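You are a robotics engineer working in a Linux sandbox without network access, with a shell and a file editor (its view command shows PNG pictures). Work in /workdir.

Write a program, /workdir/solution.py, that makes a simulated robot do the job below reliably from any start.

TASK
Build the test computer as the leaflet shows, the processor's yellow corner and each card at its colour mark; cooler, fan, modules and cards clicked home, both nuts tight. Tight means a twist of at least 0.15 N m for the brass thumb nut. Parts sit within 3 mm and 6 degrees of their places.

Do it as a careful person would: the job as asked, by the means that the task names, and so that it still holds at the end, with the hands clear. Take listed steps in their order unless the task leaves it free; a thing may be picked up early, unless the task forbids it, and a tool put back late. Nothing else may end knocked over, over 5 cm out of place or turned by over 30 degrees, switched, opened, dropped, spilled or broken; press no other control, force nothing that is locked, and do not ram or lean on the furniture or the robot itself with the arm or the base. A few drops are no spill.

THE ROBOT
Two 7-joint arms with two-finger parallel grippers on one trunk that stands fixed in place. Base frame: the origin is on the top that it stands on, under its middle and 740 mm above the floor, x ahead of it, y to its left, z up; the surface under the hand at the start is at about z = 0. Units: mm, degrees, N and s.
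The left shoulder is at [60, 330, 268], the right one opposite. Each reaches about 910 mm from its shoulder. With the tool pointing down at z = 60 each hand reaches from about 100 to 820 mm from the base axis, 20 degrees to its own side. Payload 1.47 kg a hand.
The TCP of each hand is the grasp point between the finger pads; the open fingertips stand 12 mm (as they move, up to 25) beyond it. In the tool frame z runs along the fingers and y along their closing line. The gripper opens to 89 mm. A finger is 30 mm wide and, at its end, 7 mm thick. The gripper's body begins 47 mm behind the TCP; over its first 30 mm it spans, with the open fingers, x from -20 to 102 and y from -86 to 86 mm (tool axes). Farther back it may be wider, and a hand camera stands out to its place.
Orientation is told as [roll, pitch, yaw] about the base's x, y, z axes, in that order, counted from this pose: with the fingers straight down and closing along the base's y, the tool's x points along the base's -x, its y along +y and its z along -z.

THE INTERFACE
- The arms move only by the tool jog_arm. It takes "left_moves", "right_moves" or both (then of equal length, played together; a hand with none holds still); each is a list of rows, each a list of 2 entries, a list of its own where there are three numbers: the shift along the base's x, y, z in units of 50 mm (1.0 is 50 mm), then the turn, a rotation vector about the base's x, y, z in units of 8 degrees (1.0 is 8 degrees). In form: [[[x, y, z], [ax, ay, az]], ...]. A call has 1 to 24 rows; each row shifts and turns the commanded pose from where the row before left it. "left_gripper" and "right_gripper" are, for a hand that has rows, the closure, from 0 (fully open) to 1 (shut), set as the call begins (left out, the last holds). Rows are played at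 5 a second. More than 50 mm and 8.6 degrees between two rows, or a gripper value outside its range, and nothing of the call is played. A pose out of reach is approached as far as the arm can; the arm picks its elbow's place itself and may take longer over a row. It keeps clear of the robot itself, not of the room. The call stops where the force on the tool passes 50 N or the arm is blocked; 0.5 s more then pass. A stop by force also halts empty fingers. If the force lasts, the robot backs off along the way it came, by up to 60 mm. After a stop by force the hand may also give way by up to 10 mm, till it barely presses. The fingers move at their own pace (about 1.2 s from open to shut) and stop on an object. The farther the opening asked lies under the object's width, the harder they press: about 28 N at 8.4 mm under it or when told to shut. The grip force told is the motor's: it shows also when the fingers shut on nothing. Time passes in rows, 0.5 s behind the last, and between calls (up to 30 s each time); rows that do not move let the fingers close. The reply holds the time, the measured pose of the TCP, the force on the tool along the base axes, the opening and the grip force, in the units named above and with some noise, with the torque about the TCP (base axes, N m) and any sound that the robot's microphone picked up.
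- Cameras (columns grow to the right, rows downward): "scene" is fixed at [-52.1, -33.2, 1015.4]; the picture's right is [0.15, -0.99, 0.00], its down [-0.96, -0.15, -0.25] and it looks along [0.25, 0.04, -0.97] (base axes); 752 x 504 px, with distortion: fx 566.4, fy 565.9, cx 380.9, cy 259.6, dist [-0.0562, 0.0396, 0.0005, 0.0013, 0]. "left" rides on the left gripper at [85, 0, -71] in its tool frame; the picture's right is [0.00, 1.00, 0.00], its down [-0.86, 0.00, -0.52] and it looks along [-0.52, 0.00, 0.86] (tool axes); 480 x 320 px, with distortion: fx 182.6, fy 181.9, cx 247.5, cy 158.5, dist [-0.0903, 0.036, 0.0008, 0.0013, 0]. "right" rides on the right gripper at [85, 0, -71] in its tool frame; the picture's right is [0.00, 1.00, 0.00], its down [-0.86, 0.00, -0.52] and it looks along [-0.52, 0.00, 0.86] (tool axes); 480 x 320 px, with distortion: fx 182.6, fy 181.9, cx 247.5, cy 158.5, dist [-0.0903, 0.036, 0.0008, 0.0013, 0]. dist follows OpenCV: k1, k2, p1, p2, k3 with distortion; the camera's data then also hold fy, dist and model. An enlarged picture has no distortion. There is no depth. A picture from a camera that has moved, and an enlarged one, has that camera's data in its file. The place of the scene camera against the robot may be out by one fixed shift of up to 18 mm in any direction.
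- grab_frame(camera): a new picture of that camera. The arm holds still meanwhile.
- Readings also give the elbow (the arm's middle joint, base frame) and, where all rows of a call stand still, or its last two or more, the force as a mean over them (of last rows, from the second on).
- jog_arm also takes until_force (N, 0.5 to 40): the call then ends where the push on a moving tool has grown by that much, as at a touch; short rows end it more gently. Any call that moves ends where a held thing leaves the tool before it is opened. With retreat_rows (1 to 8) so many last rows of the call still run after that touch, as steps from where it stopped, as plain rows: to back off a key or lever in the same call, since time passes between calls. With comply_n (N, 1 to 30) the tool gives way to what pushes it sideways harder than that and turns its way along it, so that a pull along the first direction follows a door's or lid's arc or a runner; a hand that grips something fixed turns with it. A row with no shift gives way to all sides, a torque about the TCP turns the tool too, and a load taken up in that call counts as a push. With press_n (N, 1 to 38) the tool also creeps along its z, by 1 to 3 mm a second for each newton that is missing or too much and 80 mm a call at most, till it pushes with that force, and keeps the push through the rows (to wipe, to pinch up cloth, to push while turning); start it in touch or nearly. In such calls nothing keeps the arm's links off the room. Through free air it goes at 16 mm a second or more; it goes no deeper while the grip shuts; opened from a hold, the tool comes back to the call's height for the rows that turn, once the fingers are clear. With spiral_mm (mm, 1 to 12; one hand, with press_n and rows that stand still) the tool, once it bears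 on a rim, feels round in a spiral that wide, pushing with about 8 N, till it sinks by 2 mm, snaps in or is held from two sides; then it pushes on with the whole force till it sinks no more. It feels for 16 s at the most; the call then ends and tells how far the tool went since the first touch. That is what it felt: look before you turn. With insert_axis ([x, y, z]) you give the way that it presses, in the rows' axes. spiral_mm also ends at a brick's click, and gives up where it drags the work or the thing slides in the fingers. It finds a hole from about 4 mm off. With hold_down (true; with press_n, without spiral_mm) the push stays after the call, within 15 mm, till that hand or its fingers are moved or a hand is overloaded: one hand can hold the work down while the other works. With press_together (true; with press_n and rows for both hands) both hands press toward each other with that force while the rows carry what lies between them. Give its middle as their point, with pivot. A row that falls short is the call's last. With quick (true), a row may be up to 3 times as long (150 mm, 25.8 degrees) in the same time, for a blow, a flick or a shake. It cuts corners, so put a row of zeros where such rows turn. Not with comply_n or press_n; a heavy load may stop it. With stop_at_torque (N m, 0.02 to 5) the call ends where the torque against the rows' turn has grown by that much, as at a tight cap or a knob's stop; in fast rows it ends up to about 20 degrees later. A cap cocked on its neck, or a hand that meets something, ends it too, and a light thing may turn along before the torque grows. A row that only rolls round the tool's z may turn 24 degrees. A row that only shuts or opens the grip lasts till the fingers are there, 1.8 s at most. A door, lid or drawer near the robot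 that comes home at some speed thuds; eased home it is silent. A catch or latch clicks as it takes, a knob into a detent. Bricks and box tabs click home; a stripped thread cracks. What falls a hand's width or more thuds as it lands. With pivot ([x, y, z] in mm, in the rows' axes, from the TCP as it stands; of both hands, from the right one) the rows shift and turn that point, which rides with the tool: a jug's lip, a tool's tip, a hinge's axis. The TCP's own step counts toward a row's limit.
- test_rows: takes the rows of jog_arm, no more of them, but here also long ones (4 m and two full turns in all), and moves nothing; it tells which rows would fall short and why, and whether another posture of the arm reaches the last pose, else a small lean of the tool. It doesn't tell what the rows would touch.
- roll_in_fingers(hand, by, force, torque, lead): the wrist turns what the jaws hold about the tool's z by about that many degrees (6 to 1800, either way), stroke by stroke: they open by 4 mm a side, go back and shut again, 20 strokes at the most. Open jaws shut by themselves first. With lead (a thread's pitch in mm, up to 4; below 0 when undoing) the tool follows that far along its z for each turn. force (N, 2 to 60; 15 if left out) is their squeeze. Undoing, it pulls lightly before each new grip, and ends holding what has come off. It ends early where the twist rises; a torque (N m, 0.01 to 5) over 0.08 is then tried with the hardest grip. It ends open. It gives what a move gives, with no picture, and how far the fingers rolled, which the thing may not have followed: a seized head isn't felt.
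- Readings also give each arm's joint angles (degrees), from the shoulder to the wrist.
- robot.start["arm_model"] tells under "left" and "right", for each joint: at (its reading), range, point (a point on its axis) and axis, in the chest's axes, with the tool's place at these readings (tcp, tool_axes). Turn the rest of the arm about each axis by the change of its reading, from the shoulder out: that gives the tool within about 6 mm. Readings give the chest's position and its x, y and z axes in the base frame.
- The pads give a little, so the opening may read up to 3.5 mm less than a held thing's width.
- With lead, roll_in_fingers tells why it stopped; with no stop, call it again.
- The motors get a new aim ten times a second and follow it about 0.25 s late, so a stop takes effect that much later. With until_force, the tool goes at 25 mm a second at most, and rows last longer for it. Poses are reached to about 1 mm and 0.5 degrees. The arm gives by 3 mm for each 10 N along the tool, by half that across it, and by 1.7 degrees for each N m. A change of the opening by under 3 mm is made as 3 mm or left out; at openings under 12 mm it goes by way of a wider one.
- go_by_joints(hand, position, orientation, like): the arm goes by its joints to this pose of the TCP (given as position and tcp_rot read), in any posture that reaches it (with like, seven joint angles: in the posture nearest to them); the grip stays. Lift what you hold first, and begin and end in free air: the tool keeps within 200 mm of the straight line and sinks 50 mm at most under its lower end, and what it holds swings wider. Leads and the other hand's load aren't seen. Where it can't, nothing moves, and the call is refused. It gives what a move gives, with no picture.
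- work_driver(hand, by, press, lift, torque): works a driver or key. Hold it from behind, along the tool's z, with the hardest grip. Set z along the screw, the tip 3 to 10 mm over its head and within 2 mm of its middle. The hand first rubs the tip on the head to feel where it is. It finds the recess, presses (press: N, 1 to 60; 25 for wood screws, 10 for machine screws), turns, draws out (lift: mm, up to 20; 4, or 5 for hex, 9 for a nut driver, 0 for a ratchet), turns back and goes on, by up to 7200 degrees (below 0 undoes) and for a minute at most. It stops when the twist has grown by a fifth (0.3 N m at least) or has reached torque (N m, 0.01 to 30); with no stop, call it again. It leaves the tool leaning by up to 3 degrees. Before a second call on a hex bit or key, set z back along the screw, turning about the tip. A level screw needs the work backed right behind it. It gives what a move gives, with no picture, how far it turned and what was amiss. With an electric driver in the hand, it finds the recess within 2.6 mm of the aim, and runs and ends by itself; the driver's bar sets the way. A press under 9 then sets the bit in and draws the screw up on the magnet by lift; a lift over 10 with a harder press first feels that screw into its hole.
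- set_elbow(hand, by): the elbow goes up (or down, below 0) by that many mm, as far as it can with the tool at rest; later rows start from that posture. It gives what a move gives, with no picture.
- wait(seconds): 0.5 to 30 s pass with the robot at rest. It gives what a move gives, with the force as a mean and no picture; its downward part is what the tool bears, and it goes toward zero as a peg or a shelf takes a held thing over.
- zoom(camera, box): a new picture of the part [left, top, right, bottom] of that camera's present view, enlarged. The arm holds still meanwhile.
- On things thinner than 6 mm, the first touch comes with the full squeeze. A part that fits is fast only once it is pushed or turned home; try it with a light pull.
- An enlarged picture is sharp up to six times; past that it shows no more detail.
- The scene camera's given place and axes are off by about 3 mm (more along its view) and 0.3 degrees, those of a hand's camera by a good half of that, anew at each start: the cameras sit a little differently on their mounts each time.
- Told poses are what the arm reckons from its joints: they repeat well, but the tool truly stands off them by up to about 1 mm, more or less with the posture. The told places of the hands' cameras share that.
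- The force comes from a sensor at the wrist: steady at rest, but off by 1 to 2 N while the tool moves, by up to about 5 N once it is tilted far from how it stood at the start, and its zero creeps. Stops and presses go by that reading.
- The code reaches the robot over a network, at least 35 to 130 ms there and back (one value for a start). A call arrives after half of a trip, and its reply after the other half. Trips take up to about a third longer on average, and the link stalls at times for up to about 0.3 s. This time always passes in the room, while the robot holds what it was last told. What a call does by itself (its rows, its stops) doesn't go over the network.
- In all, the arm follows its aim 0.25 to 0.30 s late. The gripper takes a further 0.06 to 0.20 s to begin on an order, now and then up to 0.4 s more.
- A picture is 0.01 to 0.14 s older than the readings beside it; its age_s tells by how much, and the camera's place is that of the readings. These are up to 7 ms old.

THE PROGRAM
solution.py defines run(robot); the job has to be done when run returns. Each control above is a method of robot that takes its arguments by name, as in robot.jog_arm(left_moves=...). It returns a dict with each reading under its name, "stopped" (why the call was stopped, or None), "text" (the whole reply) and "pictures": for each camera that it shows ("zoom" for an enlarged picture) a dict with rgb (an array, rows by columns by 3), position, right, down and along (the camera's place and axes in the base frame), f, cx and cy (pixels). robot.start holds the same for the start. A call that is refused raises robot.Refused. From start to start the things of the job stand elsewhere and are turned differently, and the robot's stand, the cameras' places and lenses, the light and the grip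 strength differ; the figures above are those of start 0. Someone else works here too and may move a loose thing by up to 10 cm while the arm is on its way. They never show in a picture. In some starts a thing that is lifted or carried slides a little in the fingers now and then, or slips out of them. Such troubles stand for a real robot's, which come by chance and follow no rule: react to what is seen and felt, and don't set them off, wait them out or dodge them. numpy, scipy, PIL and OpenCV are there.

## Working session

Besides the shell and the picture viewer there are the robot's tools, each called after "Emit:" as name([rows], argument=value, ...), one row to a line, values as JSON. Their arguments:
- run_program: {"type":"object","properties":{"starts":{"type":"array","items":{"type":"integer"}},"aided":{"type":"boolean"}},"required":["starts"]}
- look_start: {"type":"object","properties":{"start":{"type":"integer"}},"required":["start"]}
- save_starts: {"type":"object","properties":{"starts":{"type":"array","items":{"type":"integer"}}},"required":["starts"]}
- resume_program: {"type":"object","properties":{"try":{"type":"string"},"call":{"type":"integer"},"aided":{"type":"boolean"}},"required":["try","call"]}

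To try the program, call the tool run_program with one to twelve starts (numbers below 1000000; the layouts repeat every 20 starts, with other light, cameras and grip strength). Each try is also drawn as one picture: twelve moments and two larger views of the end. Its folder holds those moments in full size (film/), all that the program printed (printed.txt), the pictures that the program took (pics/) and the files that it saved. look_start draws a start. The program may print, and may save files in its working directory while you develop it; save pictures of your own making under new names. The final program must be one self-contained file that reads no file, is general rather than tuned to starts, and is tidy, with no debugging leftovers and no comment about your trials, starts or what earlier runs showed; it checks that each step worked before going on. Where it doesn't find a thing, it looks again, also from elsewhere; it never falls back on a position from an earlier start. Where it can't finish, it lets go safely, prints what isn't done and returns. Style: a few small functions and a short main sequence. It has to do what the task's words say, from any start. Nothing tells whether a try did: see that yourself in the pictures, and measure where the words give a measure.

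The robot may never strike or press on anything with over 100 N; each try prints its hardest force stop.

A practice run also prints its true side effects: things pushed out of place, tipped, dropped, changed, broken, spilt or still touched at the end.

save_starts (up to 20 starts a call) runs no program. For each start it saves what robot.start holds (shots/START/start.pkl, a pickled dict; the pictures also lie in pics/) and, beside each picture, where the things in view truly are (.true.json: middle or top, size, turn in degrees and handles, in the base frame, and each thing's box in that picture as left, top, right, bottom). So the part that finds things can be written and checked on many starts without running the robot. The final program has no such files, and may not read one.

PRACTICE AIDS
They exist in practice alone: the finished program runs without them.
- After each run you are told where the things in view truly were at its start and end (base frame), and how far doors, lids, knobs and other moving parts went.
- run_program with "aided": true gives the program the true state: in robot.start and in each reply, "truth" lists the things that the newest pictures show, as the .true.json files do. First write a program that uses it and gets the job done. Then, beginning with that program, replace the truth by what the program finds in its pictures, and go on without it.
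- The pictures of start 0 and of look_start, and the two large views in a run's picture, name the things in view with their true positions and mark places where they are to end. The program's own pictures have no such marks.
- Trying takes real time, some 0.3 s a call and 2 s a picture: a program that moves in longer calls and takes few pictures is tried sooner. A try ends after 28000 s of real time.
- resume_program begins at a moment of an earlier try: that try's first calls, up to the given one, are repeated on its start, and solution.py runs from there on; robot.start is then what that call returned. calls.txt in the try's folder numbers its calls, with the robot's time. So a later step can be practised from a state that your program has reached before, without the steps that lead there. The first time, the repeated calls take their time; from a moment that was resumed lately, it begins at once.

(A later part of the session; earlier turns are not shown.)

Emit:
run_program(starts=[160,161,162,163,164,165,166,167,168,169,170,171], aided=true)

```text
start 160: the program ran to its end; ended at 2113 s after 680 calls; force stops 0; side effects: none; picture: runs/051_start160/film.png
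truly, at the start (base frame, mm): test computer chassis middle [233.0, 53.0, 59.0], turned 180.0 degrees; processor middle [225.0, -195.0, 22.0], turned -90.0 degrees; clamp bar middle [264.0, 233.0, 23.0], turned -8.0 degrees; processor cooler middle [152.0, -102.0, 23.0], turned 177.0 degrees; cooler fan middle [266.0, -109.0, 6.0], turned 81.0 degrees; regulator module middle [293.0, -320.0, 33.0], turned -90.0 degrees; memory module middle [170.0, -220.0, 28.0], turned -90.0 degrees; memory module middle [138.0, -220.0, 28.0], turned -90.0 degrees; video card middle [283.0, 368.0, 52.0], turned -98.0 degrees; sound card middle [277.0, 324.0, 52.0], turned -98.0 degrees; modem card middle [271.0, 279.0, 52.0], turned -98.0 degrees; brass thumb nut middle [262.0, -365.0, 10.0], turned 131.0 degrees; brass thumb nut middle [203.0, -327.0, 18.0], turned 90.0 degrees; computer leaflet middle [520.0, 29.0, 133.0], turned -90.0 degrees; chip holder middle [235.0, -255.0, 14.0], turned -90.0 degrees; card holder middle [276.0, 302.0, 14.0], turned -98.0 degrees
truly, at the end (base frame, mm): test computer chassis middle [233.0, 53.0, 59.0], turned 180.0 degrees; processor middle [177.0, 28.0, 26.0], turned 180.0 degrees; clamp bar middle [264.0, 233.0, 23.0], turned -8.0 degrees; processor cooler middle [214.0, -83.0, 22.0], turned -175.0 degrees; cooler fan middle [273.0, -112.0, 6.0], turned 72.0 degrees; regulator module middle [293.0, -319.0, 33.0], turned -90.0 degrees; memory module middle [170.0, -220.0, 28.0], turned -90.0 degrees; memory module middle [138.0, -220.0, 28.0], turned -90.0 degrees; video card middle [283.0, 368.0, 52.0], turned -98.0 degrees; sound card middle [277.0, 324.0, 52.0], turned -98.0 degrees; modem card middle [271.0, 279.0, 52.0],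 turned -98.0 degrees; brass thumb nut middle [262.0, -365.0, 10.0], turned 131.0 degrees; brass thumb nut middle [203.0, -327.0, 18.0], turned 90.0 degrees
02s go_ r  p[345.2, -350.0, 500.2] r[0.1, 0.1, -179.9] F[-1.1, 0.0, -0.5] g88.3/0 [15, -27, -11, 96, -6, 111, 3] 
  #674 2105s go_ l  p[333.6, 152.6, 359.9] r[20.2, -3.8, 82.2] F[0.6, -1.1, -1.0] g10.0/0 [44, -12, -12, 106, 2, 106, -65] 
  #675 2107s go_ l  p[345.1, 350.4, 500.3] r[0.0, 0.1, -179.8] F[0.5, -0.7, -0.8] g10.0/0 [55, -35, -30, 95, -19, 116, 21] 
  #678 2111s jog l {'gripper': 0.78} p[345.2, 350.0, 500.1] r[-0.1, 0.1, -179.9] F[0.4, -0.8, -1.0] g19.9/0  
  #679 2112s go_ r  p[345.2, -350.0, 500.2] r[0.1, 0.1, -179.9] F[-1.3, 0.1, -0.5] g88.3/0 [15, -27, -11, 96, -6, 111, 3] 
  #680 2113s go_ l  p[345.2, 350.0, 500.1] r[-0.1, 0.1, -179.9] F[0.5, -0.8, -0.9] g19.9/0 [55, -35, -30, 95, -19, 116, 21] 
RESULT [1, 2] real 4659 cpu 1448 zoo 271/184 go_ 148/289 jog 241/197 wai 20/9                                                                                                                                                                                                                                                                                                                                                                                                                                                                                                                                                                                                                                                                                                                                                                                                                                                                                                                                                                                                                                                                                                                                                                                                                                                                                                                                                                                                                                                                                                      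                                                                                                                                                                                                                                                               .

start 161: the program ran to its end; ended at 624 s after 314 calls; force stops 0; side effects: none; picture: runs/051_start161/film.png
truly, at the start (base frame, mm): test computer chassis middle [226.0, 115.0, 59.0], turned 2.0 degrees; processor middle [275.0, -145.0, 22.0], turned -90.0 degrees; clamp bar middle [241.0, 287.0, 23.0], turned -11.0 degrees; processor cooler middle [347.0, -160.0, 35.0], turned -90.0 degrees; cooler fan middle [266.0, -64.0, 6.0], turned -158.0 degrees; regulator module middle [343.0, -270.0, 33.0], turned -90.0 degrees; memory module middle [220.0, -170.0, 28.0], turned -90.0 degrees; memory module middle [188.0, -170.0, 28.0], turned -90.0 degrees; video card middle [267.0, 422.0, 52.0], turned -101.0 degrees; sound card middle [259.0, 377.0, 52.0], turned -101.0 degrees; modem card middle [250.0, 333.0, 52.0], turned -101.0 degrees; brass thumb nut middle [302.0, -312.0, 10.0], turned 16.0 degrees; brass thumb nut middle [253.0, -277.0, 18.0], turned 90.0 degrees; chip holder middle [285.0, -205.0, 14.0], turned -90.0 degrees; computer leaflet middle [566.0, 62.0, 133.0], turned -87.0 degrees; card holder middle [257.0, 355.0, 14.0], turned -101.0 degrees
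truly, at the end (base frame, mm): test computer chassis middle [226.0, 115.0, 59.0], turned 2.0 degrees; processor middle [281.0, 142.0, 26.0], turned 3.0 degrees; clamp bar middle [241.0, 287.0, 23.0], turned -11.0 degrees; processor cooler middle [281.0, 143.0, 42.0], turned -177.0 degrees; cooler fan middle [281.0, 143.0, 65.0], turned -177.0 degrees; regulator module middle [343.0, -269.0, 33.0], turned -90.0 degrees; memory module middle [220.0, -170.0, 28.0], turned -90.0 degrees; memory module middle [188.0, -170.0, 28.0], turned -90.0 degrees; video card middle [267.0, 422.0, 52.0], turned -101.0 degrees; sound card middle [259.0, 377.0, 52.0], turned -101.0 degrees; modem card middle [250.0, 333.0, 52.0], turned -101.0 degrees; brass thumb nut middle [302.0, -312.0, 10.0], turned 16.0 degrees; brass thumb nut middle [253.0, -277.0, 18.0], turned 90.0 degrees
 p[280.5, 142.4, 82.6] r[-1.0, 0.2, 92.4] F[0.0, -0.2, 0.2] g58.0/0  
  #307 614s jog l  p[279.9, 143.1, 102.3] r[-1.0, 0.2, 92.4] F[0.0, -0.1, 0.1] g58.0/0  
  #308 616s jog l  p[279.8, 143.0, 168.8] r[-1.0, 0.2, 92.4] F[-0.2, -0.2, 0.0] g58.0/0  
  #311 620s jog l {'gripper': 0.24} p[279.8, 143.1, 168.6] r[-1.0, 0.2, 92.4] F[-0.1, -0.4, 0.0] g68.0/0  
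  #312 621s go_ r  p[345.8, -349.4, 500.1] r[-0.1, -0.1, -179.9] F[-0.3, -0.1, 0.0] g88.5/0 [15, -27, -11, 96, -5, 111, 3] 
  #313 622s go_ l  p[342.7, 190.4, 359.8] r[-1.8, 2.3, 131.1] F[-0.2, 0.0, 0.3] g68.0/0 [51, -36, -16, 126, -11, 86, -11] 
  #314 624s go_ l  p[345.1, 350.4, 500.0] r[0.3, 0.1, 180.0] F[-0.1, -0.2, 0.1] g68.0/0 [55, -36, -30, 95, -19, 115, 21] 
RESULT built real 1635 cpu 255 zoo 129/83 go_ 53/64 jog 121/120 wai 11/5                                                                                                                                                                                                                                                                                                                                                                                                                                                                                                                                                                                                                                                                                                                                                                                                                                                                                                                                                                                                                                                                                                                                                                                                                                                                                                                                                                                                                                                                                                                                                                                                                                                                                                                                                                     .

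start 162: the program ran to its end; ended at 1434 s after 684 calls; force stops 0; side effects: none; picture: runs/051_start162/film.png
truly, at the start (base frame, mm): test computer chassis middle [333.0, 66.0, 59.0], turned -179.0 degrees; processor middle [324.0, -219.0, 22.0], turned -91.0 degrees; clamp bar middle [347.0, 232.0, 23.0], turned -10.0 degrees; processor cooler middle [312.0, -102.0, 23.0], turned -22.0 degrees; cooler fan middle [323.0, -291.0, 20.0], turned -91.0 degrees; regulator module middle [390.0, -345.0, 33.0], turned -91.0 degrees; memory module middle [268.0, -243.0, 28.0], turned -91.0 degrees; memory module middle [236.0, -243.0, 28.0], turned -91.0 degrees; video card middle [371.0, 366.0, 52.0], turned -100.0 degrees; sound card middle [363.0, 322.0, 52.0], turned -100.0 degrees; modem card middle [355.0, 278.0, 52.0], turned -100.0 degrees; brass thumb nut middle [244.0, -350.0, 18.0], turned 89.0 degrees; brass thumb nut middle [300.0, -351.0, 18.0], turned 89.0 degrees; card holder middle [362.0, 300.0, 14.0], turned -100.0 degrees; chip holder middle [333.0, -279.0, 14.0], turned -91.0 degrees; computer leaflet middle [629.0, -109.0, 133.0], turned -88.0 degrees
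truly, at the end (base frame, mm): test computer chassis middle [333.0, 66.0, 59.0], turned -179.0 degrees; processor middle [323.0, -217.0, 22.0], turned -91.0 degrees; clamp bar middle [347.0, 232.0, 23.0], turned -10.0 degrees; processor cooler middle [312.0, -102.0, 23.0], turned -22.0 degrees; cooler fan middle [323.0, -289.0, 20.0], turned -91.0 degrees; regulator module middle [0.0, -122.0, 4.0], turned 73.0 degrees; memory module middle [262.0, 127.0, 32.0], turned -179.0 degrees; memory module middle [212.0, -222.0, 7.0], turned -88.0 degrees; video card middle [371.0, 366.0, 52.0], turned -100.0 degrees; sound card middle [363.0, 322.0, 52.0], turned -100.0 degrees; modem card middle [355.0, 278.0, 52.0], turned -100.0 degrees; brass thumb nut middle [244.0, -349.0, 18.0], turned 89.0 degrees; brass thumb nut middle [300.0, -349.0, 18.0], turned 89.0 degrees
#677 1425s go_ r  p[337.5, -249.7, 338.7] r[8.0, -11.8, 137.3] F[-0.2, 1.1, -0.5] g24.0/0 [16, -25, -3, 122, 4, 97, 55] 
  #678 1427s go_ r  p[345.0, -350.1, 500.4] r[0.0, 0.2, -179.9] F[-0.1, 1.3, 0.1] g24.0/0 [15, -27, -11, 96, -6, 111, 3] 
  #679 1428s go_ l  p[344.8, 349.4, 499.4] r[0.2, 0.0, 180.0] F[0.4, 0.4, -0.5] g88.8/0 [55, -36, -30, 95, -19, 115, 21] 
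  #681 1431s jog r {'gripper': 0.62} p[345.1, -350.1, 500.3] r[0.0, 0.2, -180.0] F[-0.3, 1.2, -0.2] g34.0/0  
  #683 1433s go_ r  p[345.1, -350.1, 500.3] r[0.0, 0.2, -180.0] F[-0.2, 1.0, -0.1] g34.0/0 [15, -27, -11, 96, -6, 111, 3] 
  #684 1434s go_ l  p[344.8, 349.4, 499.4] r[0.2, 0.0, 179.9] F[0.4, 0.3, -0.3] g88.8/0 [55, -36, -30, 95, -19, 115, 21] 
RESULT [3, 5] real 3599 cpu 716 zoo 321/168 go_ 127/205 jog 203/170 wai 33/14                                                                                                                                                                                                                                                                                                                                                                                                                                                                                                                                                                                                                                                                                                                                                                                                                                                                                                                                                                                                                                                                                                                                                                                                                                                                                                                                                                                                                                                                                                                                                                                                                                                                                                                                                                     .

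start 163: the program ran to its end; ended at 1182 s after 499 calls; force stops 0; side effects: none; picture: runs/051_start163/film.png
truly, at the start (base frame, mm): test computer chassis middle [267.0, 17.0, 59.0], turned 156.0 degrees; processor middle [333.0, -198.0, 22.0], turned -87.0 degrees; clamp bar middle [325.0, 250.0, 23.0], turned -22.0 degrees; processor cooler middle [406.0, -210.0, 35.0], turned -87.0 degrees; cooler fan middle [336.0, -270.0, 20.0], turned -87.0 degrees; regulator module middle [407.0, -320.0, 33.0], turned -87.0 degrees; memory module middle [279.0, -226.0, 28.0], turned -87.0 degrees; memory module middle [247.0, -227.0, 28.0], turned -87.0 degrees; video card middle [375.0, 377.0, 52.0], turned -112.0 degrees; sound card middle [359.0, 335.0, 52.0], turned -112.0 degrees; modem card middle [342.0, 293.0, 52.0], turned -112.0 degrees; brass thumb nut middle [363.0, -362.0, 10.0], turned -175.0 degrees; brass thumb nut middle [296.0, -333.0, 18.0], turned -97.0 degrees; computer leaflet middle [610.0, 14.0, 133.0], turned -88.0 degrees; chip holder middle [346.0, -258.0, 14.0], turned -87.0 degrees; card holder middle [353.0, 314.0, 14.0], turned -112.0 degrees
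truly, at the end (base frame, mm): test computer chassis middle [267.0, 17.0, 59.0], turned 156.0 degrees; processor middle [333.0, -198.0, 22.0], turned -87.0 degrees; clamp bar middle [324.0, 248.0, 23.0], turned -22.0 degrees; processor cooler middle [406.0, -210.0, 35.0], turned -87.0 degrees; cooler fan middle [336.0, -270.0, 20.0], turned -87.0 degrees; regulator module middle [407.0, -320.0, 33.0], turned -87.0 degrees; memory module middle [279.0, -226.0, 28.0], turned -87.0 degrees; memory module middle [247.0, -227.0, 28.0], turned -87.0 degrees; video card middle [337.0, -42.0, 59.0], turned 156.0 degrees; sound card middle [352.0, 325.0, 24.0], turned 172.0 degrees; modem card middle [327.0, 262.0, 27.0], turned -96.0 degrees; brass thumb nut middle [363.0, -362.0, 10.0], turned -175.0 degrees; brass thumb nut middle [296.0, -333.0, 18.0], turned -97.0 degrees
 -5, 111, 3] 
  #492 1174s go_ l  p[367.7, 368.2, 336.8] r[-2.9, -0.4, 175.9] F[0.0, 0.5, -0.5] g9.9/0 [48, -44, -35, 127, -26, 92, 17] 
  #493 1175s go_ l  p[344.9, 350.2, 500.1] r[0.0, 0.1, 179.8] F[0.3, 0.4, -0.7] g9.9/0 [55, -35, -30, 95, -19, 115, 21] 
  #495 1178s jog r {'gripper': 0.44} p[344.9, -349.4, 500.0] r[-0.2, 0.0, -180.0] F[0.7, -0.2, -0.6] g49.9/0  
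  #497 1180s jog l {'gripper': 0.78} p[344.9, 350.1, 500.0] r[0.0, 0.0, 179.8] F[0.3, 0.4, -0.6] g20.0/0  
  #498 1181s go_ r  p[344.9, -349.4, 499.9] r[-0.2, 0.0, -180.0] F[0.6, -0.3, -0.6] g49.9/0 [15, -27, -11, 96, -5, 111, 3] 
  #499 1182s go_ l  p[344.9, 350.1, 500.0] r[0.0, 0.0, 179.8] F[0.4, 0.3, -0.8] g20.0/0 [55, -35, -30, 95, -19, 116, 21] 
RESULT [7, 8] real 3166 cpu 567 zoo 189/99 go_ 106/202 jog 185/180 wai 19/9                                                                                                                                                                                                                                                                                                                                                                                                                                                                                                                                                                                                                                                                                                                                                                                                                                                                                                                                                                                                                                                                                                                                                                                                                                                                                                                                                                                                                                                                                                                                                                                                                                                                                                                                                                     .

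start 164: the program ran to its end; ended at 1733 s after 771 calls; force stops 1, the hardest at 50 N; side effects: none; picture: runs/051_start164/film.png
truly, at the start (base frame, mm): test computer chassis middle [232.0, 54.0, 59.0], turned -171.0 degrees; processor middle [319.0, -198.0, 22.0], turned -90.0 degrees; clamp bar middle [367.0, 224.0, 23.0], turned 2.0 degrees; processor cooler middle [400.0, -144.0, 28.0], turned -78.0 degrees; cooler fan middle [320.0, -270.0, 20.0], turned -90.0 degrees; regulator module middle [388.0, -323.0, 33.0], turned -90.0 degrees; memory module middle [264.0, -223.0, 28.0], turned -90.0 degrees; memory module middle [232.0, -223.0, 28.0], turned -90.0 degrees; video card middle [363.0, 361.0, 52.0], turned -88.0 degrees; sound card middle [365.0, 316.0, 52.0], turned -88.0 degrees; modem card middle [366.0, 271.0, 52.0], turned -88.0 degrees; brass thumb nut middle [206.0, -325.0, 11.0], turned -93.0 degrees; brass thumb nut middle [298.0, -330.0, 18.0], turned 90.0 degrees; chip holder middle [330.0, -258.0, 14.0], turned -90.0 degrees; computer leaflet middle [627.0, 48.0, 133.0], turned -88.0 degrees; card holder middle [368.0, 294.0, 14.0], turned -88.0 degrees
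truly, at the end (base frame, mm): test computer chassis middle [232.0, 54.0, 59.0], turned -171.0 degrees; processor middle [319.0, -197.0, 22.0], turned -89.0 degrees; clamp bar middle [367.0, 224.0, 23.0], turned 2.0 degrees; processor cooler middle [397.0, -141.0, 28.0], turned -81.0 degrees; cooler fan middle [321.0, -269.0, 20.0], turned -89.0 degrees; regulator module middle [389.0, -260.0, 14.0], turned 81.0 degrees; memory module middle [224.0, -153.0, 16.0], turned -93.0 degrees; memory module middle [253.0, -205.0, 18.0], turned -89.0 degrees; video card middle [363.0, 361.0, 52.0], turned -88.0 degrees; sound card middle [365.0, 316.0, 52.0], turned -88.0 degrees; modem card middle [366.0, 271.0, 52.0], turned -88.0 degrees; brass thumb nut middle [206.0, -325.0, 11.0], turned -93.0 degrees; brass thumb nut middle [299.0, -329.0, 18.0], turned 92.0 degrees
#764 1724s go_ r  p[279.7, -148.4, 367.4] r[1.3, 9.2, 140.5] F[-0.5, 0.4, 0.5] g10.1/0 [16, -40, 20, 127, 4, 90, 72] 
  #765 1726s go_ r  p[345.5, -350.2, 500.3] r[0.0, 0.2, -179.8] F[0.0, 0.0, 0.1] g10.1/0 [16, -27, -12, 96, -6, 111, 3] 
  #766 1727s go_ l  p[344.9, 349.9, 499.9] r[0.3, 0.0, -179.9] F[1.2, -1.0, 0.2] g88.8/0 [55, -35, -30, 95, -19, 115, 21] 
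  #768 1730s jog r {'gripper': 0.77} p[345.5, -349.9, 500.0] r[0.1, 0.2, -179.9] F[-0.1, 0.2, -0.1] g19.9/0  
  #770 1732s go_ r  p[345.5, -349.9, 500.0] r[0.1, 0.2, -179.9] F[-0.4, 0.1, 0.0] g19.9/0 [16, -27, -12, 96, -6, 111, 3] 
  #771 1733s go_ l  p[344.9, 349.9, 499.9] r[0.3, 0.0, -179.9] F[1.1, -1.1, 0.3] g88.8/0 [55, -35, -30, 95, -19, 115, 21] 
RESULT [3, 4, 5] real 4032 cpu 951 zoo 336/158 go_ 154/252 jog 248/207 wai 33/18                                                                                                                                                                                                                                                                                                                                                                                                                                                                                                                                                                                                                                                                                                                                                                                                                                                                                                                                                                                                                                                                                                                                                                                                                                                                                                                                                                                                                                                                                                                                                                                                                                                                                                                                                                     .

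start 165: the program ran to its end; ended at 1238 s after 635 calls; force stops 0; side effects: none; picture: runs/051_start165/film.png
truly, at the start (base frame, mm): test computer chassis middle [292.0, 73.0, 59.0], turned -88.0 degrees; processor middle [275.0, -145.0, 22.0], turned -90.0 degrees; clamp bar middle [313.0, 280.0, 23.0], turned -1.0 degrees; processor cooler middle [347.0, -160.0, 35.0], turned -90.0 degrees; cooler fan middle [275.0, -217.0, 20.0], turned -90.0 degrees; regulator module middle [343.0, -270.0, 33.0], turned -90.0 degrees; memory module middle [220.0, -170.0, 28.0], turned -90.0 degrees; memory module middle [188.0, -170.0, 28.0], turned -90.0 degrees; video card middle [315.0, 416.0, 52.0], turned -91.0 degrees; sound card middle [314.0, 371.0, 52.0], turned -91.0 degrees; modem card middle [314.0, 326.0, 52.0], turned -91.0 degrees; brass thumb nut middle [166.0, -312.0, 11.0], turned 140.0 degrees; brass thumb nut middle [253.0, -277.0, 18.0], turned 90.0 degrees; computer leaflet middle [572.0, 146.0, 133.0], turned -90.0 degrees; card holder middle [317.0, 350.0, 14.0], turned -91.0 degrees; chip holder middle [285.0, -205.0, 14.0], turned -90.0 degrees
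truly, at the end (base frame, mm): test computer chassis middle [292.0, 73.0, 59.0], turned -88.0 degrees; processor middle [275.0, -145.0, 22.0], turned -90.0 degrees; clamp bar middle [380.0, 124.0, 107.0], turned -88.0 degrees; processor cooler middle [347.0, -160.0, 35.0], turned -90.0 degrees; cooler fan middle [275.0, -217.0, 20.0], turned -90.0 degrees; regulator module middle [343.0, -270.0, 33.0], turned -90.0 degrees; memory module middle [220.0, -170.0, 28.0], turned -90.0 degrees; memory module middle [188.0, -170.0, 28.0], turned -90.0 degrees; video card middle [359.0, -400.0, 8.0], turned 152.0 degrees; sound card middle [318.0, 137.0, 66.0], turned -88.0 degrees; modem card middle [318.0, 81.0, 59.0], turned -88.0 degrees; brass thumb nut middle [166.0, -312.0, 11.0], turned 140.0 degrees; brass thumb nut middle [253.0, -277.0, 18.0], turned 90.0 degrees
5, 0.9] g88.4/0  
  #625 1229s jog l  p[355.7, 124.4, 168.9] r[-0.2, 0.4, -88.0] F[0.2, 0.5, 0.8] g88.4/0  
  #628 1230s jog l  p[406.0, 126.7, 168.4] r[-0.3, 0.4, -88.0] F[0.0, 0.4, 0.9] g88.4/0  
  fit#243 CHASSIS 0.72 [-0.06  0.04 -0.05  0.    0.   -0.06]
  fit#244 BAR 0.60 [ 0.39 -0.85  0.42  1.13 -0.24 -0.82]
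  * check [2.13 0.64 0.44] 1.15 -0.82
  #633 1235s go_ r  p[345.3, -349.7, 500.3] r[-0.1, -0.1, 179.9] F[0.5, -0.4, 0.9] g83.6/0 [14, -27, -10, 96, -5, 111, 3] 
  #634 1236s go_ l  p[408.2, 189.2, 371.0] r[0.6, 5.0, -137.9] F[0.0, 0.3, 0.8] g88.8/0 [41, -22, -12, 115, -9, 84, 72] 
  #635 1238s go_ l  p[344.7, 350.2, 500.0] r[-0.1, 0.1, 179.9] F[0.1, 0.4, 0.8] g88.4/0 [55, -35, -30, 95, -19, 116, 21] 
RESULT [6, 7] real 2932 cpu 476 zoo 259/149 go_ 128/186 jog 223/217 wai 25/14                                                                                                                                                                                                                                                                                                                                                                                                                                                                                                                                                                                                                                                                                                                                                                                                                                                                                                                                                                                                                                                                                                                                                                                                                                                                                                                                                                                                                                                                                                                                                                                                                                                                                                                                                                     .

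start 166: the program ran to its end; ended at 1405 s after 687 calls; force stops 1, the hardest at 50 N; side effects: none; picture: runs/051_start166/film.png
truly, at the start (base frame, mm): test computer chassis middle [206.0, 74.0, 59.0], turned -89.0 degrees; processor middle [279.0, -158.0, 22.0], turned -92.0 degrees; clamp bar middle [313.0, 276.0, 23.0], turned -3.0 degrees; processor cooler middle [350.0, -176.0, 35.0], turned -92.0 degrees; cooler fan middle [276.0, -230.0, 20.0], turned -92.0 degrees; regulator module middle [342.0, -286.0, 33.0], turned -92.0 degrees; memory module middle [222.0, -181.0, 28.0], turned -92.0 degrees; memory module middle [190.0, -180.0, 28.0], turned -92.0 degrees; video card middle [322.0, 413.0, 52.0], turned -93.0 degrees; sound card middle [319.0, 368.0, 52.0], turned -93.0 degrees; modem card middle [317.0, 323.0, 52.0], turned -93.0 degrees; computer leaflet middle [572.0, 55.0, 133.0], turned -93.0 degrees; chip holder middle [286.0, -218.0, 14.0], turned -92.0 degrees; card holder middle [321.0, 346.0, 14.0], turned -93.0 degrees
truly, at the end (base frame, mm): test computer chassis middle [206.0, 74.0, 59.0], turned -89.0 degrees; processor middle [410.0, 141.0, 2.0], turned 1.0 degrees; clamp bar middle [313.0, 276.0, 23.0], turned -3.0 degrees; processor cooler middle [232.0, 19.0, 42.0], turned 92.0 degrees; cooler fan middle [232.0, 19.0, 65.0], turned 92.0 degrees; regulator module middle [342.0, -285.0, 33.0], turned -92.0 degrees; memory module middle [222.0, -181.0, 28.0], turned -92.0 degrees; memory module middle [190.0, -180.0, 28.0], turned -92.0 degrees; video card middle [322.0, 413.0, 52.0], turned -93.0 degrees; sound card middle [319.0, 368.0, 52.0], turned -93.0 degrees; modem card middle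 [317.0, 323.0, 52.0], turned -93.0 degrees; brass thumb nut middle [196.0, -287.0, 18.0], turned 88.0 degrees; brass thumb nut middle [252.0, -289.0, 18.0], turned 88.0 degrees
8] r[0.4, -10.2, 1.4] F[0.3, -0.7, 0.0] g58.0/0  
  #680 1394s jog r  p[225.8, 17.4, 169.6] r[0.4, -10.2, 1.4] F[0.3, -0.6, 0.1] g58.0/0  
  #682 1397s jog r {'gripper': 0.24} p[225.6, 17.2, 170.6] r[0.4, -10.2, 1.4] F[0.4, -0.6, 0.2] g68.0/0  
  #684 1400s jog l {'gripper': 0.44} p[345.5, 349.7, 499.5] r[-0.2, 0.0, -180.0] F[0.7, -0.4, 0.0] g50.0/0  
  #685 1403s go_ r  p[385.0, -131.7, 342.9] r[6.0, -3.9, -91.0] F[0.4, -0.4, 0.2] g68.0/0 [40, -21, -4, 120, -8, 79, -51] 
  #686 1405s go_ r  p[344.9, -349.7, 500.0] r[0.1, 0.2, 179.7] F[0.3, -0.5, 0.0] g68.0/0 [14, -27, -11, 96, -5, 111, 3] 
  #687 1406s go_ l  p[345.5, 349.7, 499.5] r[-0.2, 0.0, -180.0] F[0.8, -0.6, -0.2] g50.0/0 [55, -35, -30, 95, -19, 115, 21] 
RESULT [0] real 2899 cpu 472 zoo 261/131 go_ 145/187 jog 258/241 wai 23/10                                                                                                                                                                                                                                                                                                                                                                                                                                                                                                                                                                                                                                                                                                                                                                                                                                                                                                                                                                                                                                                                                                                                                                                                                                                                                                                                                                                                                                                                                 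                                                                                                                                                                                                                                                                                    .

start 167: the program ran to its end; ended at 763 s after 376 calls; force stops 0; side effects: none; picture: runs/051_start167/film.png
truly, at the start (base frame, mm): test computer chassis middle [199.0, 128.0, 59.0], turned -179.0 degrees; processor middle [282.0, -102.0, 22.0], turned -87.0 degrees; clamp bar middle [244.0, 320.0, 23.0], turned -4.0 degrees; processor cooler middle [354.0, -113.0, 35.0], turned -87.0 degrees; cooler fan middle [285.0, -174.0, 20.0], turned -87.0 degrees; regulator module middle [356.0, -223.0, 33.0], turned -87.0 degrees; memory module middle [227.0, -129.0, 28.0], turned -87.0 degrees; memory module middle [196.0, -131.0, 28.0], turned -87.0 degrees; video card middle [254.0, 457.0, 52.0], turned -94.0 degrees; sound card middle [251.0, 412.0, 52.0], turned -94.0 degrees; modem card middle [248.0, 367.0, 52.0], turned -94.0 degrees; brass thumb nut middle [210.0, -237.0, 18.0], turned 93.0 degrees; brass thumb nut middle [274.0, -247.0, 18.0], turned 36.0 degrees; computer leaflet middle [566.0, 136.0, 133.0], turned -87.0 degrees; chip holder middle [295.0, -161.0, 14.0], turned -87.0 degrees; card holder middle [252.0, 390.0, 14.0], turned -94.0 degrees
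truly, at the end (base frame, mm): test computer chassis middle [199.0, 128.0, 59.0], turned -179.0 degrees; processor middle [282.0, -102.0, 22.0], turned -87.0 degrees; clamp bar middle [242.0, 351.0, 23.0], turned -6.0 degrees; processor cooler middle [354.0, -113.0, 35.0], turned -87.0 degrees; cooler fan middle [285.0, -174.0, 20.0], turned -87.0 degrees; regulator module middle [356.0, -223.0, 33.0], turned -87.0 degrees; memory module middle [227.0, -129.0, 28.0], turned -87.0 degrees; memory module middle [196.0, -131.0, 28.0], turned -87.0 degrees; video card middle [288.0, 103.0, 59.0], turned -179.0 degrees; sound card middle [244.0, 398.0, 20.0], turned 83.0 degrees; modem card middle [234.0, 308.0, 12.0], turned 64.0 degrees; brass thumb nut middle [210.0, -237.0, 18.0], turned 93.0 degrees; brass thumb nut middle [274.0, -247.0, 18.0], turned 36.0 degrees
#369 753s go_ r  p[344.8, -350.2, 499.7] r[0.2, 0.1, 179.8] F[-0.5, -0.8, 0.6] g79.9/0 [15, -27, -11, 96, -6, 111, 3] 
  #370 755s go_ l  p[333.0, 300.0, 343.8] r[-1.8, -10.7, 92.6] F[-0.3, -0.2, -0.2] g10.1/0 [61, -47, -27, 130, -29, 99, -48] 
  #371 757s go_ l  p[344.5, 349.8, 500.3] r[0.1, 0.1, -179.9] F[-0.1, -0.4, -0.2] g10.1/0 [55, -35, -30, 95, -19, 115, 21] 
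  #374 761s jog l {'gripper': 0.77} p[344.6, 349.9, 499.9] r[0.1, 0.1, 179.9] F[-0.1, -0.5, -0.2] g20.0/0  
  #375 762s go_ r  p[344.8, -350.2, 499.6] r[0.2, 0.1, 179.8] F[-0.4, -0.9, 0.6] g79.9/0 [15, -27, -11, 96, -6, 111, 3] 
  #376 763s go_ l  p[344.6, 349.9, 499.9] r[0.1, 0.1, 179.9] F[-0.2, -0.5, -0.3] g20.0/0 [55, -36, -30, 95, -19, 115, 21] 
RESULT [7, 8] real 2220 cpu 362 zoo 169/101 go_ 70/100 jog 118/111 wai 19/11                                                                                                                                                                                                                                                                                                                                                                                                                                                                                                                                                                                                                                                                                                                                                                                                                                                                                                                                                                                                                                                                                                                                                                                                                                                                                                                                                                                                                                                                                                                                                                                                                                                                                                                                                                     .

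start 168: the program ran to its end; ended at 2771 s after 1090 calls; force stops 0; side effects: none; picture: runs/051_start168/film.png
truly, at the start (base frame, mm): test computer chassis middle [194.0, 29.0, 59.0], turned -87.0 degrees; processor middle [232.0, -196.0, 22.0], turned -90.0 degrees; clamp bar middle [222.0, 221.0, 23.0], turned -2.0 degrees; processor cooler middle [304.0, -211.0, 35.0], turned -90.0 degrees; cooler fan middle [233.0, -268.0, 20.0], turned -90.0 degrees; regulator module middle [301.0, -321.0, 33.0], turned -90.0 degrees; memory module middle [177.0, -221.0, 28.0], turned -90.0 degrees; memory module middle [145.0, -222.0, 28.0], turned -90.0 degrees; video card middle [228.0, 358.0, 52.0], turned -92.0 degrees; sound card middle [226.0, 313.0, 52.0], turned -92.0 degrees; modem card middle [224.0, 268.0, 52.0], turned -92.0 degrees; brass thumb nut middle [320.0, -359.0, 11.0], turned 11.0 degrees; brass thumb nut middle [233.0, -336.0, 18.0], turned 127.0 degrees; computer leaflet middle [518.0, 34.0, 133.0], turned -89.0 degrees; chip holder middle [243.0, -256.0, 14.0], turned -90.0 degrees; card holder middle [228.0, 291.0, 14.0], turned -92.0 degrees
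truly, at the end (base frame, mm): test computer chassis middle [194.0, 28.0, 59.0], turned -87.0 degrees; processor middle [233.0, -196.0, 22.0], turned -90.0 degrees; clamp bar middle [222.0, 221.0, 23.0], turned -2.0 degrees; processor cooler middle [305.0, -210.0, 35.0], turned -90.0 degrees; cooler fan middle [233.0, -268.0, 20.0], turned -90.0 degrees; regulator module middle [310.0, 41.0, 9.0], turned -66.0 degrees; memory module middle [194.0, 17.0, 27.0], turned -156.0 degrees; memory module middle [111.0, -46.0, 32.0], turned -87.0 degrees; video card middle [228.0, 358.0, 52.0], turned -92.0 degrees; sound card middle [226.0, 313.0, 52.0], turned -92.0 degrees; modem card middle [224.0, 268.0, 52.0], turned -92.0 degrees; brass thumb nut middle [321.0, -359.0, 11.0], turned 10.0 degrees; brass thumb nut middle [234.0, -336.0, 18.0], turned 127.0 degrees
 #1082 2762s go_ l  p[335.6, 114.8, 372.1] r[-8.4, -2.8, 100.8] F[0.4, 0.0, -0.7] g23.7/0 [62, -28, -13, 120, -15, 86, -28] 
  #1083 2763s go_ l  p[344.4, 349.9, 499.6] r[0.3, -0.1, -180.0] F[0.1, -0.2, -0.7] g23.7/0 [55, -36, -30, 95, -19, 116, 21] 
  #1085 2766s jog r {'gripper': 0.64} p[344.9, -349.9, 499.5] r[-0.1, 0.1, 179.9] F[-1.0, 0.8, 0.5] g32.1/0  
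  #1087 2769s jog l {'gripper': 0.62} p[344.4, 349.9, 499.5] r[0.1, -0.2, 179.9] F[0.2, -0.3, -0.6] g33.6/0  
  #1088 2770s go_ r  p[344.9, -349.9, 499.5] r[-0.1, 0.1, 179.9] F[-1.3, 0.8, 0.6] g32.1/0 [14, -27, -11, 96, -5, 111, 3] 
  #1089 2771s go_ l  p[344.4, 349.9, 499.5] r[0.1, -0.2, 179.9] F[0.2, -0.1, -0.6] g33.6/0 [55, -35, -30, 95, -19, 116, 21] 
RESULT [3, 4] real 4770 cpu 1341 zoo 399/189 go_ 252/416 jog 405/351 wai 33/15                                                                                                                                                                                                                                                                                                                                                                                                                                                                                                                                                                                                                                                                                                                                                                                                                                                                                                                                                                                                                                                                                                                                                                                                                                                                                                                                                                                                                                                                                                                                                                                                                                                                                                                                                                     .

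start 169: the program ran to its end; ended at 1468 s after 583 calls; force stops 0; side effects: none; picture: runs/051_start169/film.png
truly, at the start (base frame, mm): test computer chassis middle [241.0, -71.0, 59.0], turned 91.0 degrees; processor middle [332.0, -297.0, 22.0], turned -98.0 degrees; clamp bar middle [374.0, 134.0, 23.0], turned 7.0 degrees; processor cooler middle [401.0, -322.0, 35.0], turned -98.0 degrees; cooler fan middle [322.0, -369.0, 20.0], turned -98.0 degrees; regulator module middle [382.0, -431.0, 33.0], turned -98.0 degrees; memory module middle [274.0, -314.0, 28.0], turned -98.0 degrees; memory module middle [242.0, -310.0, 28.0], turned -98.0 degrees; video card middle [359.0, 270.0, 52.0], turned -83.0 degrees; sound card middle [364.0, 225.0, 52.0], turned -83.0 degrees; modem card middle [369.0, 180.0, 52.0], turned -83.0 degrees; brass thumb nut middle [421.0, -395.0, 18.0], turned 3.0 degrees; brass thumb nut middle [292.0, -425.0, 18.0], turned 82.0 degrees; computer leaflet middle [613.0, -119.0, 133.0], turned -85.0 degrees; chip holder middle [334.0, -358.0, 14.0], turned -98.0 degrees; card holder middle [369.0, 204.0, 14.0], turned -83.0 degrees
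truly, at the end (base frame, mm): test computer chassis middle [241.0, -71.0, 59.0], turned 91.0 degrees; processor middle [215.0, -15.0, 26.0], turned 91.0 degrees; clamp bar middle [374.0, 134.0, 23.0], turned 7.0 degrees; processor cooler middle [497.0, -183.0, 23.0], turned 5.0 degrees; cooler fan middle [322.0, -369.0, 20.0], turned -98.0 degrees; regulator module middle [382.0, -430.0, 33.0], turned -98.0 degrees; memory module middle [274.0, -314.0, 28.0], turned -98.0 degrees; memory module middle [242.0, -310.0, 28.0], turned -98.0 degrees; video card middle [359.0, 270.0, 52.0], turned -83.0 degrees; sound card middle [364.0, 225.0, 52.0], turned -83.0 degrees; modem card middle [369.0, 180.0, 52.0], turned -83.0 degrees; brass thumb nut middle [421.0, -395.0, 18.0], turned 3.0 degrees; brass thumb nut middle [292.0, -425.0, 18.0], turned 82.0 degrees
] 
  #576 1459s go_ l  p[501.1, -68.4, 378.6] r[-10.0, -2.6, 46.5] F[0.5, -1.4, 0.7] g71.5/0 [56, 17, -16, 74, 3, 79, -93] 
  #577 1461s go_ l  p[438.9, 141.3, 494.1] r[-8.8, 2.6, 112.8] F[0.2, -1.3, 1.7] g71.5/0 [53, -10, -20, 84, -9, 98, -35] 
  #578 1463s go_ l  p[344.8, 350.4, 499.6] r[0.2, 0.0, -179.9] F[0.1, -1.0, 1.0] g71.5/0 [55, -36, -30, 95, -19, 116, 21] 
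  #581 1466s jog l {'gripper': 0.08} p[345.1, 349.9, 499.7] r[0.1, -0.1, 179.9] F[0.1, -1.1, 1.3] g81.6/0  
  #582 1467s go_ r  p[345.1, -350.3, 499.8] r[0.2, 0.0, 180.0] F[1.1, 0.2, 1.0] g88.8/0 [14, -27, -11, 96, -5, 111, 3] 
  #583 1468s go_ l  p[345.1, 349.9, 499.7] r[0.1, -0.1, 179.9] F[0.2, -1.1, 1.3] g81.6/0 [55, -35, -30, 95, -19, 116, 21] 
RESULT [1, 2] real 3858 cpu 883 zoo 229/113 go_ 132/201 jog 202/179 wai 20/36                                                                                                                                                                                                                                                                                                                                                                                                                                                                                                                                                                                                                                                                                                                                                                                                                                                                                                                                                                                                                                                                                                                                                                                                                                                                                                                                                                                                                                                                                                                                                                                                                                                                                                                                                                     .

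start 170: the program ran to its end; ended at 1252 s after 740 calls; force stops 0; side effects: none; picture: runs/051_start170/film.png
truly, at the start (base frame, mm): test computer chassis middle [301.0, 25.0, 59.0], turned 167.0 degrees; processor middle [331.0, -190.0, 22.0], turned -94.0 degrees; clamp bar middle [354.0, 239.0, 23.0], turned -14.0 degrees; processor cooler middle [401.0, -211.0, 35.0], turned -94.0 degrees; cooler fan middle [325.0, -262.0, 20.0], turned -94.0 degrees; regulator module middle [389.0, -320.0, 33.0], turned -94.0 degrees; memory module middle [274.0, -211.0, 28.0], turned -94.0 degrees; memory module middle [242.0, -208.0, 28.0], turned -94.0 degrees; video card middle [386.0, 372.0, 52.0], turned -104.0 degrees; sound card middle [376.0, 329.0, 52.0], turned -104.0 degrees; modem card middle [365.0, 285.0, 52.0], turned -104.0 degrees; brass thumb nut middle [251.0, -372.0, 8.0], turned 72.0 degrees; brass thumb nut middle [187.0, -291.0, 8.0], turned 47.0 degrees; chip holder middle [336.0, -251.0, 14.0], turned -94.0 degrees; computer leaflet middle [617.0, 22.0, 133.0], turned -93.0 degrees; card holder middle [373.0, 307.0, 14.0], turned -104.0 degrees
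truly, at the end (base frame, mm): test computer chassis middle [301.0, 25.0, 59.0], turned 167.0 degrees; processor middle [331.0, -190.0, 22.0], turned -94.0 degrees; clamp bar middle [232.0, -105.0, 19.0], turned 115.0 degrees; processor cooler middle [401.0, -211.0, 35.0], turned -94.0 degrees; cooler fan middle [325.0, -262.0, 20.0], turned -94.0 degrees; regulator module middle [389.0, -319.0, 33.0], turned -94.0 degrees; memory module middle [274.0, -211.0, 28.0], turned -94.0 degrees; memory module middle [239.0, -210.0, 30.0], turned -95.0 degrees; video card middle [386.0, 372.0, 52.0], turned -104.0 degrees; sound card middle [342.0, -12.0, 59.0], turned 167.0 degrees; modem card middle [302.0, -3.0, 59.0], turned 167.0 degrees; brass thumb nut middle [251.0, -372.0, 8.0], turned 72.0 degrees; brass thumb nut middle [187.0, -291.0, 8.0], turned 47.0 degrees
#733 1242s go_ r  p[345.1, -350.0, 500.4] r[-0.1, 0.2, -179.9] F[-0.1, 0.4, 0.2] g88.3/0 [14, -27, -11, 96, -5, 111, 3] 
  #734 1243s go_ l  p[364.7, 66.0, 390.5] r[-10.1, 2.3, 146.5] F[0.4, 0.1, -0.6] g28.5/0 [61, -14, -12, 105, -13, 89, 17] 
  #735 1246s go_ l  p[345.7, 349.1, 500.0] r[-0.1, 0.0, 179.8] F[1.0, 0.1, -0.2] g28.5/0 [55, -35, -30, 95, -19, 115, 21] 
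  #738 1250s jog l {'gripper': 0.57} p[345.3, 349.9, 499.9] r[-0.1, 0.0, 179.8] F[0.9, 0.5, -0.3] g38.4/0  
  #739 1251s go_ r  p[345.2, -350.1, 500.0] r[-0.1, 0.2, -179.9] F[0.3, 0.4, 0.6] g88.3/0 [14, -27, -11, 96, -5, 111, 3] 
  #740 1252s go_ l  p[345.3, 349.8, 499.9] r[-0.1, 0.0, 179.8] F[0.8, 0.2, -0.3] g38.4/0 [55, -35, -30, 95, -19, 116, 21] 
RESULT [8, 9] real 2598 cpu 410 zoo 313/161 go_ 143/164 jog 252/221 wai 32/15                                                                                                                                                                                                                                                                                                                                                                                                                                                                                                                                                                                                                                                                                                                                                                                                                                                                                                                                                                                                                                                                                                                                                                                                                                                                                                                                                                                                                                                                                                                                                                                                                                                                                                                                                                     .

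start 171: the program ran to its end; ended at 1510 s after 644 calls; force stops 0; side effects: none; picture: runs/051_start171/film.png
truly, at the start (base frame, mm): test computer chassis middle [343.0, 6.0, 59.0], turned -95.0 degrees; processor middle [325.0, -195.0, 22.0], turned -90.0 degrees; clamp bar middle [330.0, 242.0, 23.0], turned 13.0 degrees; processor cooler middle [397.0, -210.0, 35.0], turned -90.0 degrees; cooler fan middle [325.0, -267.0, 20.0], turned -90.0 degrees; regulator module middle [393.0, -320.0, 33.0], turned -90.0 degrees; memory module middle [270.0, -220.0, 28.0], turned -90.0 degrees; memory module middle [238.0, -220.0, 28.0], turned -90.0 degrees; video card middle [300.0, 376.0, 52.0], turned -77.0 degrees; sound card middle [310.0, 332.0, 52.0], turned -77.0 degrees; modem card middle [320.0, 288.0, 52.0], turned -77.0 degrees; brass thumb nut middle [254.0, -364.0, 11.0], turned 179.0 degrees; brass thumb nut middle [303.0, -327.0, 18.0], turned 90.0 degrees; computer leaflet middle [618.0, 2.0, 133.0], turned -85.0 degrees; chip holder middle [335.0, -255.0, 14.0], turned -90.0 degrees; card holder middle [317.0, 311.0, 14.0], turned -77.0 degrees
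truly, at the end (base frame, mm): test computer chassis middle [343.0, 6.0, 59.0], turned -95.0 degrees; processor middle [332.0, -195.0, 22.0], turned -90.0 degrees; clamp bar middle [330.0, 242.0, 23.0], turned 13.0 degrees; processor cooler middle [404.0, -210.0, 35.0], turned -90.0 degrees; cooler fan middle [332.0, -267.0, 20.0], turned -90.0 degrees; regulator module middle [358.0, -113.0, 39.0], turned -95.0 degrees; memory module middle [148.0, 132.0, 2.0], turned -2.0 degrees; memory module middle [275.0, -58.0, 32.0], turned -95.0 degrees; video card middle [300.0, 376.0, 52.0], turned -77.0 degrees; sound card middle [310.0, 332.0, 52.0], turned -77.0 degrees; modem card middle [320.0, 288.0, 52.0], turned -77.0 degrees; brass thumb nut middle [254.0, -364.0, 11.0], turned 179.0 degrees; brass thumb nut middle [310.0, -327.0, 18.0], turned 90.0 degrees
0  
  #637 1500s go_ r  p[360.7, -49.8, 341.3] r[5.3, -6.8, -89.4] F[0.5, 1.1, -0.1] g24.0/0 [18, -14, 26, 112, -2, 82, -47] 
  #638 1502s go_ r  p[344.4, -349.8, 500.1] r[0.1, 0.1, -180.0] F[0.6, 1.0, 0.3] g24.0/0 [15, -28, -11, 96, -6, 111, 3] 
  #639 1503s go_ l  p[345.2, 349.8, 500.0] r[-0.1, 0.1, 180.0] F[0.6, -0.6, 1.3] g88.8/0 [55, -35, -30, 95, -19, 115, 21] 
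  #641 1506s jog r {'gripper': 0.62} p[344.6, -349.3, 499.8] r[0.2, 0.0, -179.9] F[0.4, 1.1, 0.3] g34.0/0  
  #643 1508s go_ r  p[344.6, -349.3, 499.8] r[0.2, 0.0, -179.9] F[0.5, 0.9, 0.3] g34.0/0 [15, -27, -11, 96, -6, 111, 3] 
  #644 1509s go_ l  p[345.2, 349.9, 500.0] r[-0.1, 0.2, -180.0] F[0.6, -0.7, 1.4] g88.8/0 [55, -35, -30, 95, -19, 115, 21] 
RESULT [5] real 3484 cpu 663 zoo 244/135 go_ 138/220 jog 239/240 wai 23/11                                                                                                                                                                                                                                                                                                                                                                                                                                                                                                                                                                                                                                                                                                                                                                                                                                                                                                                                                                                                                                                                                                                                                                                                                                                                                                                                                                                                                                                                                                                                                                                                                                                                                                                                                                     .
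```

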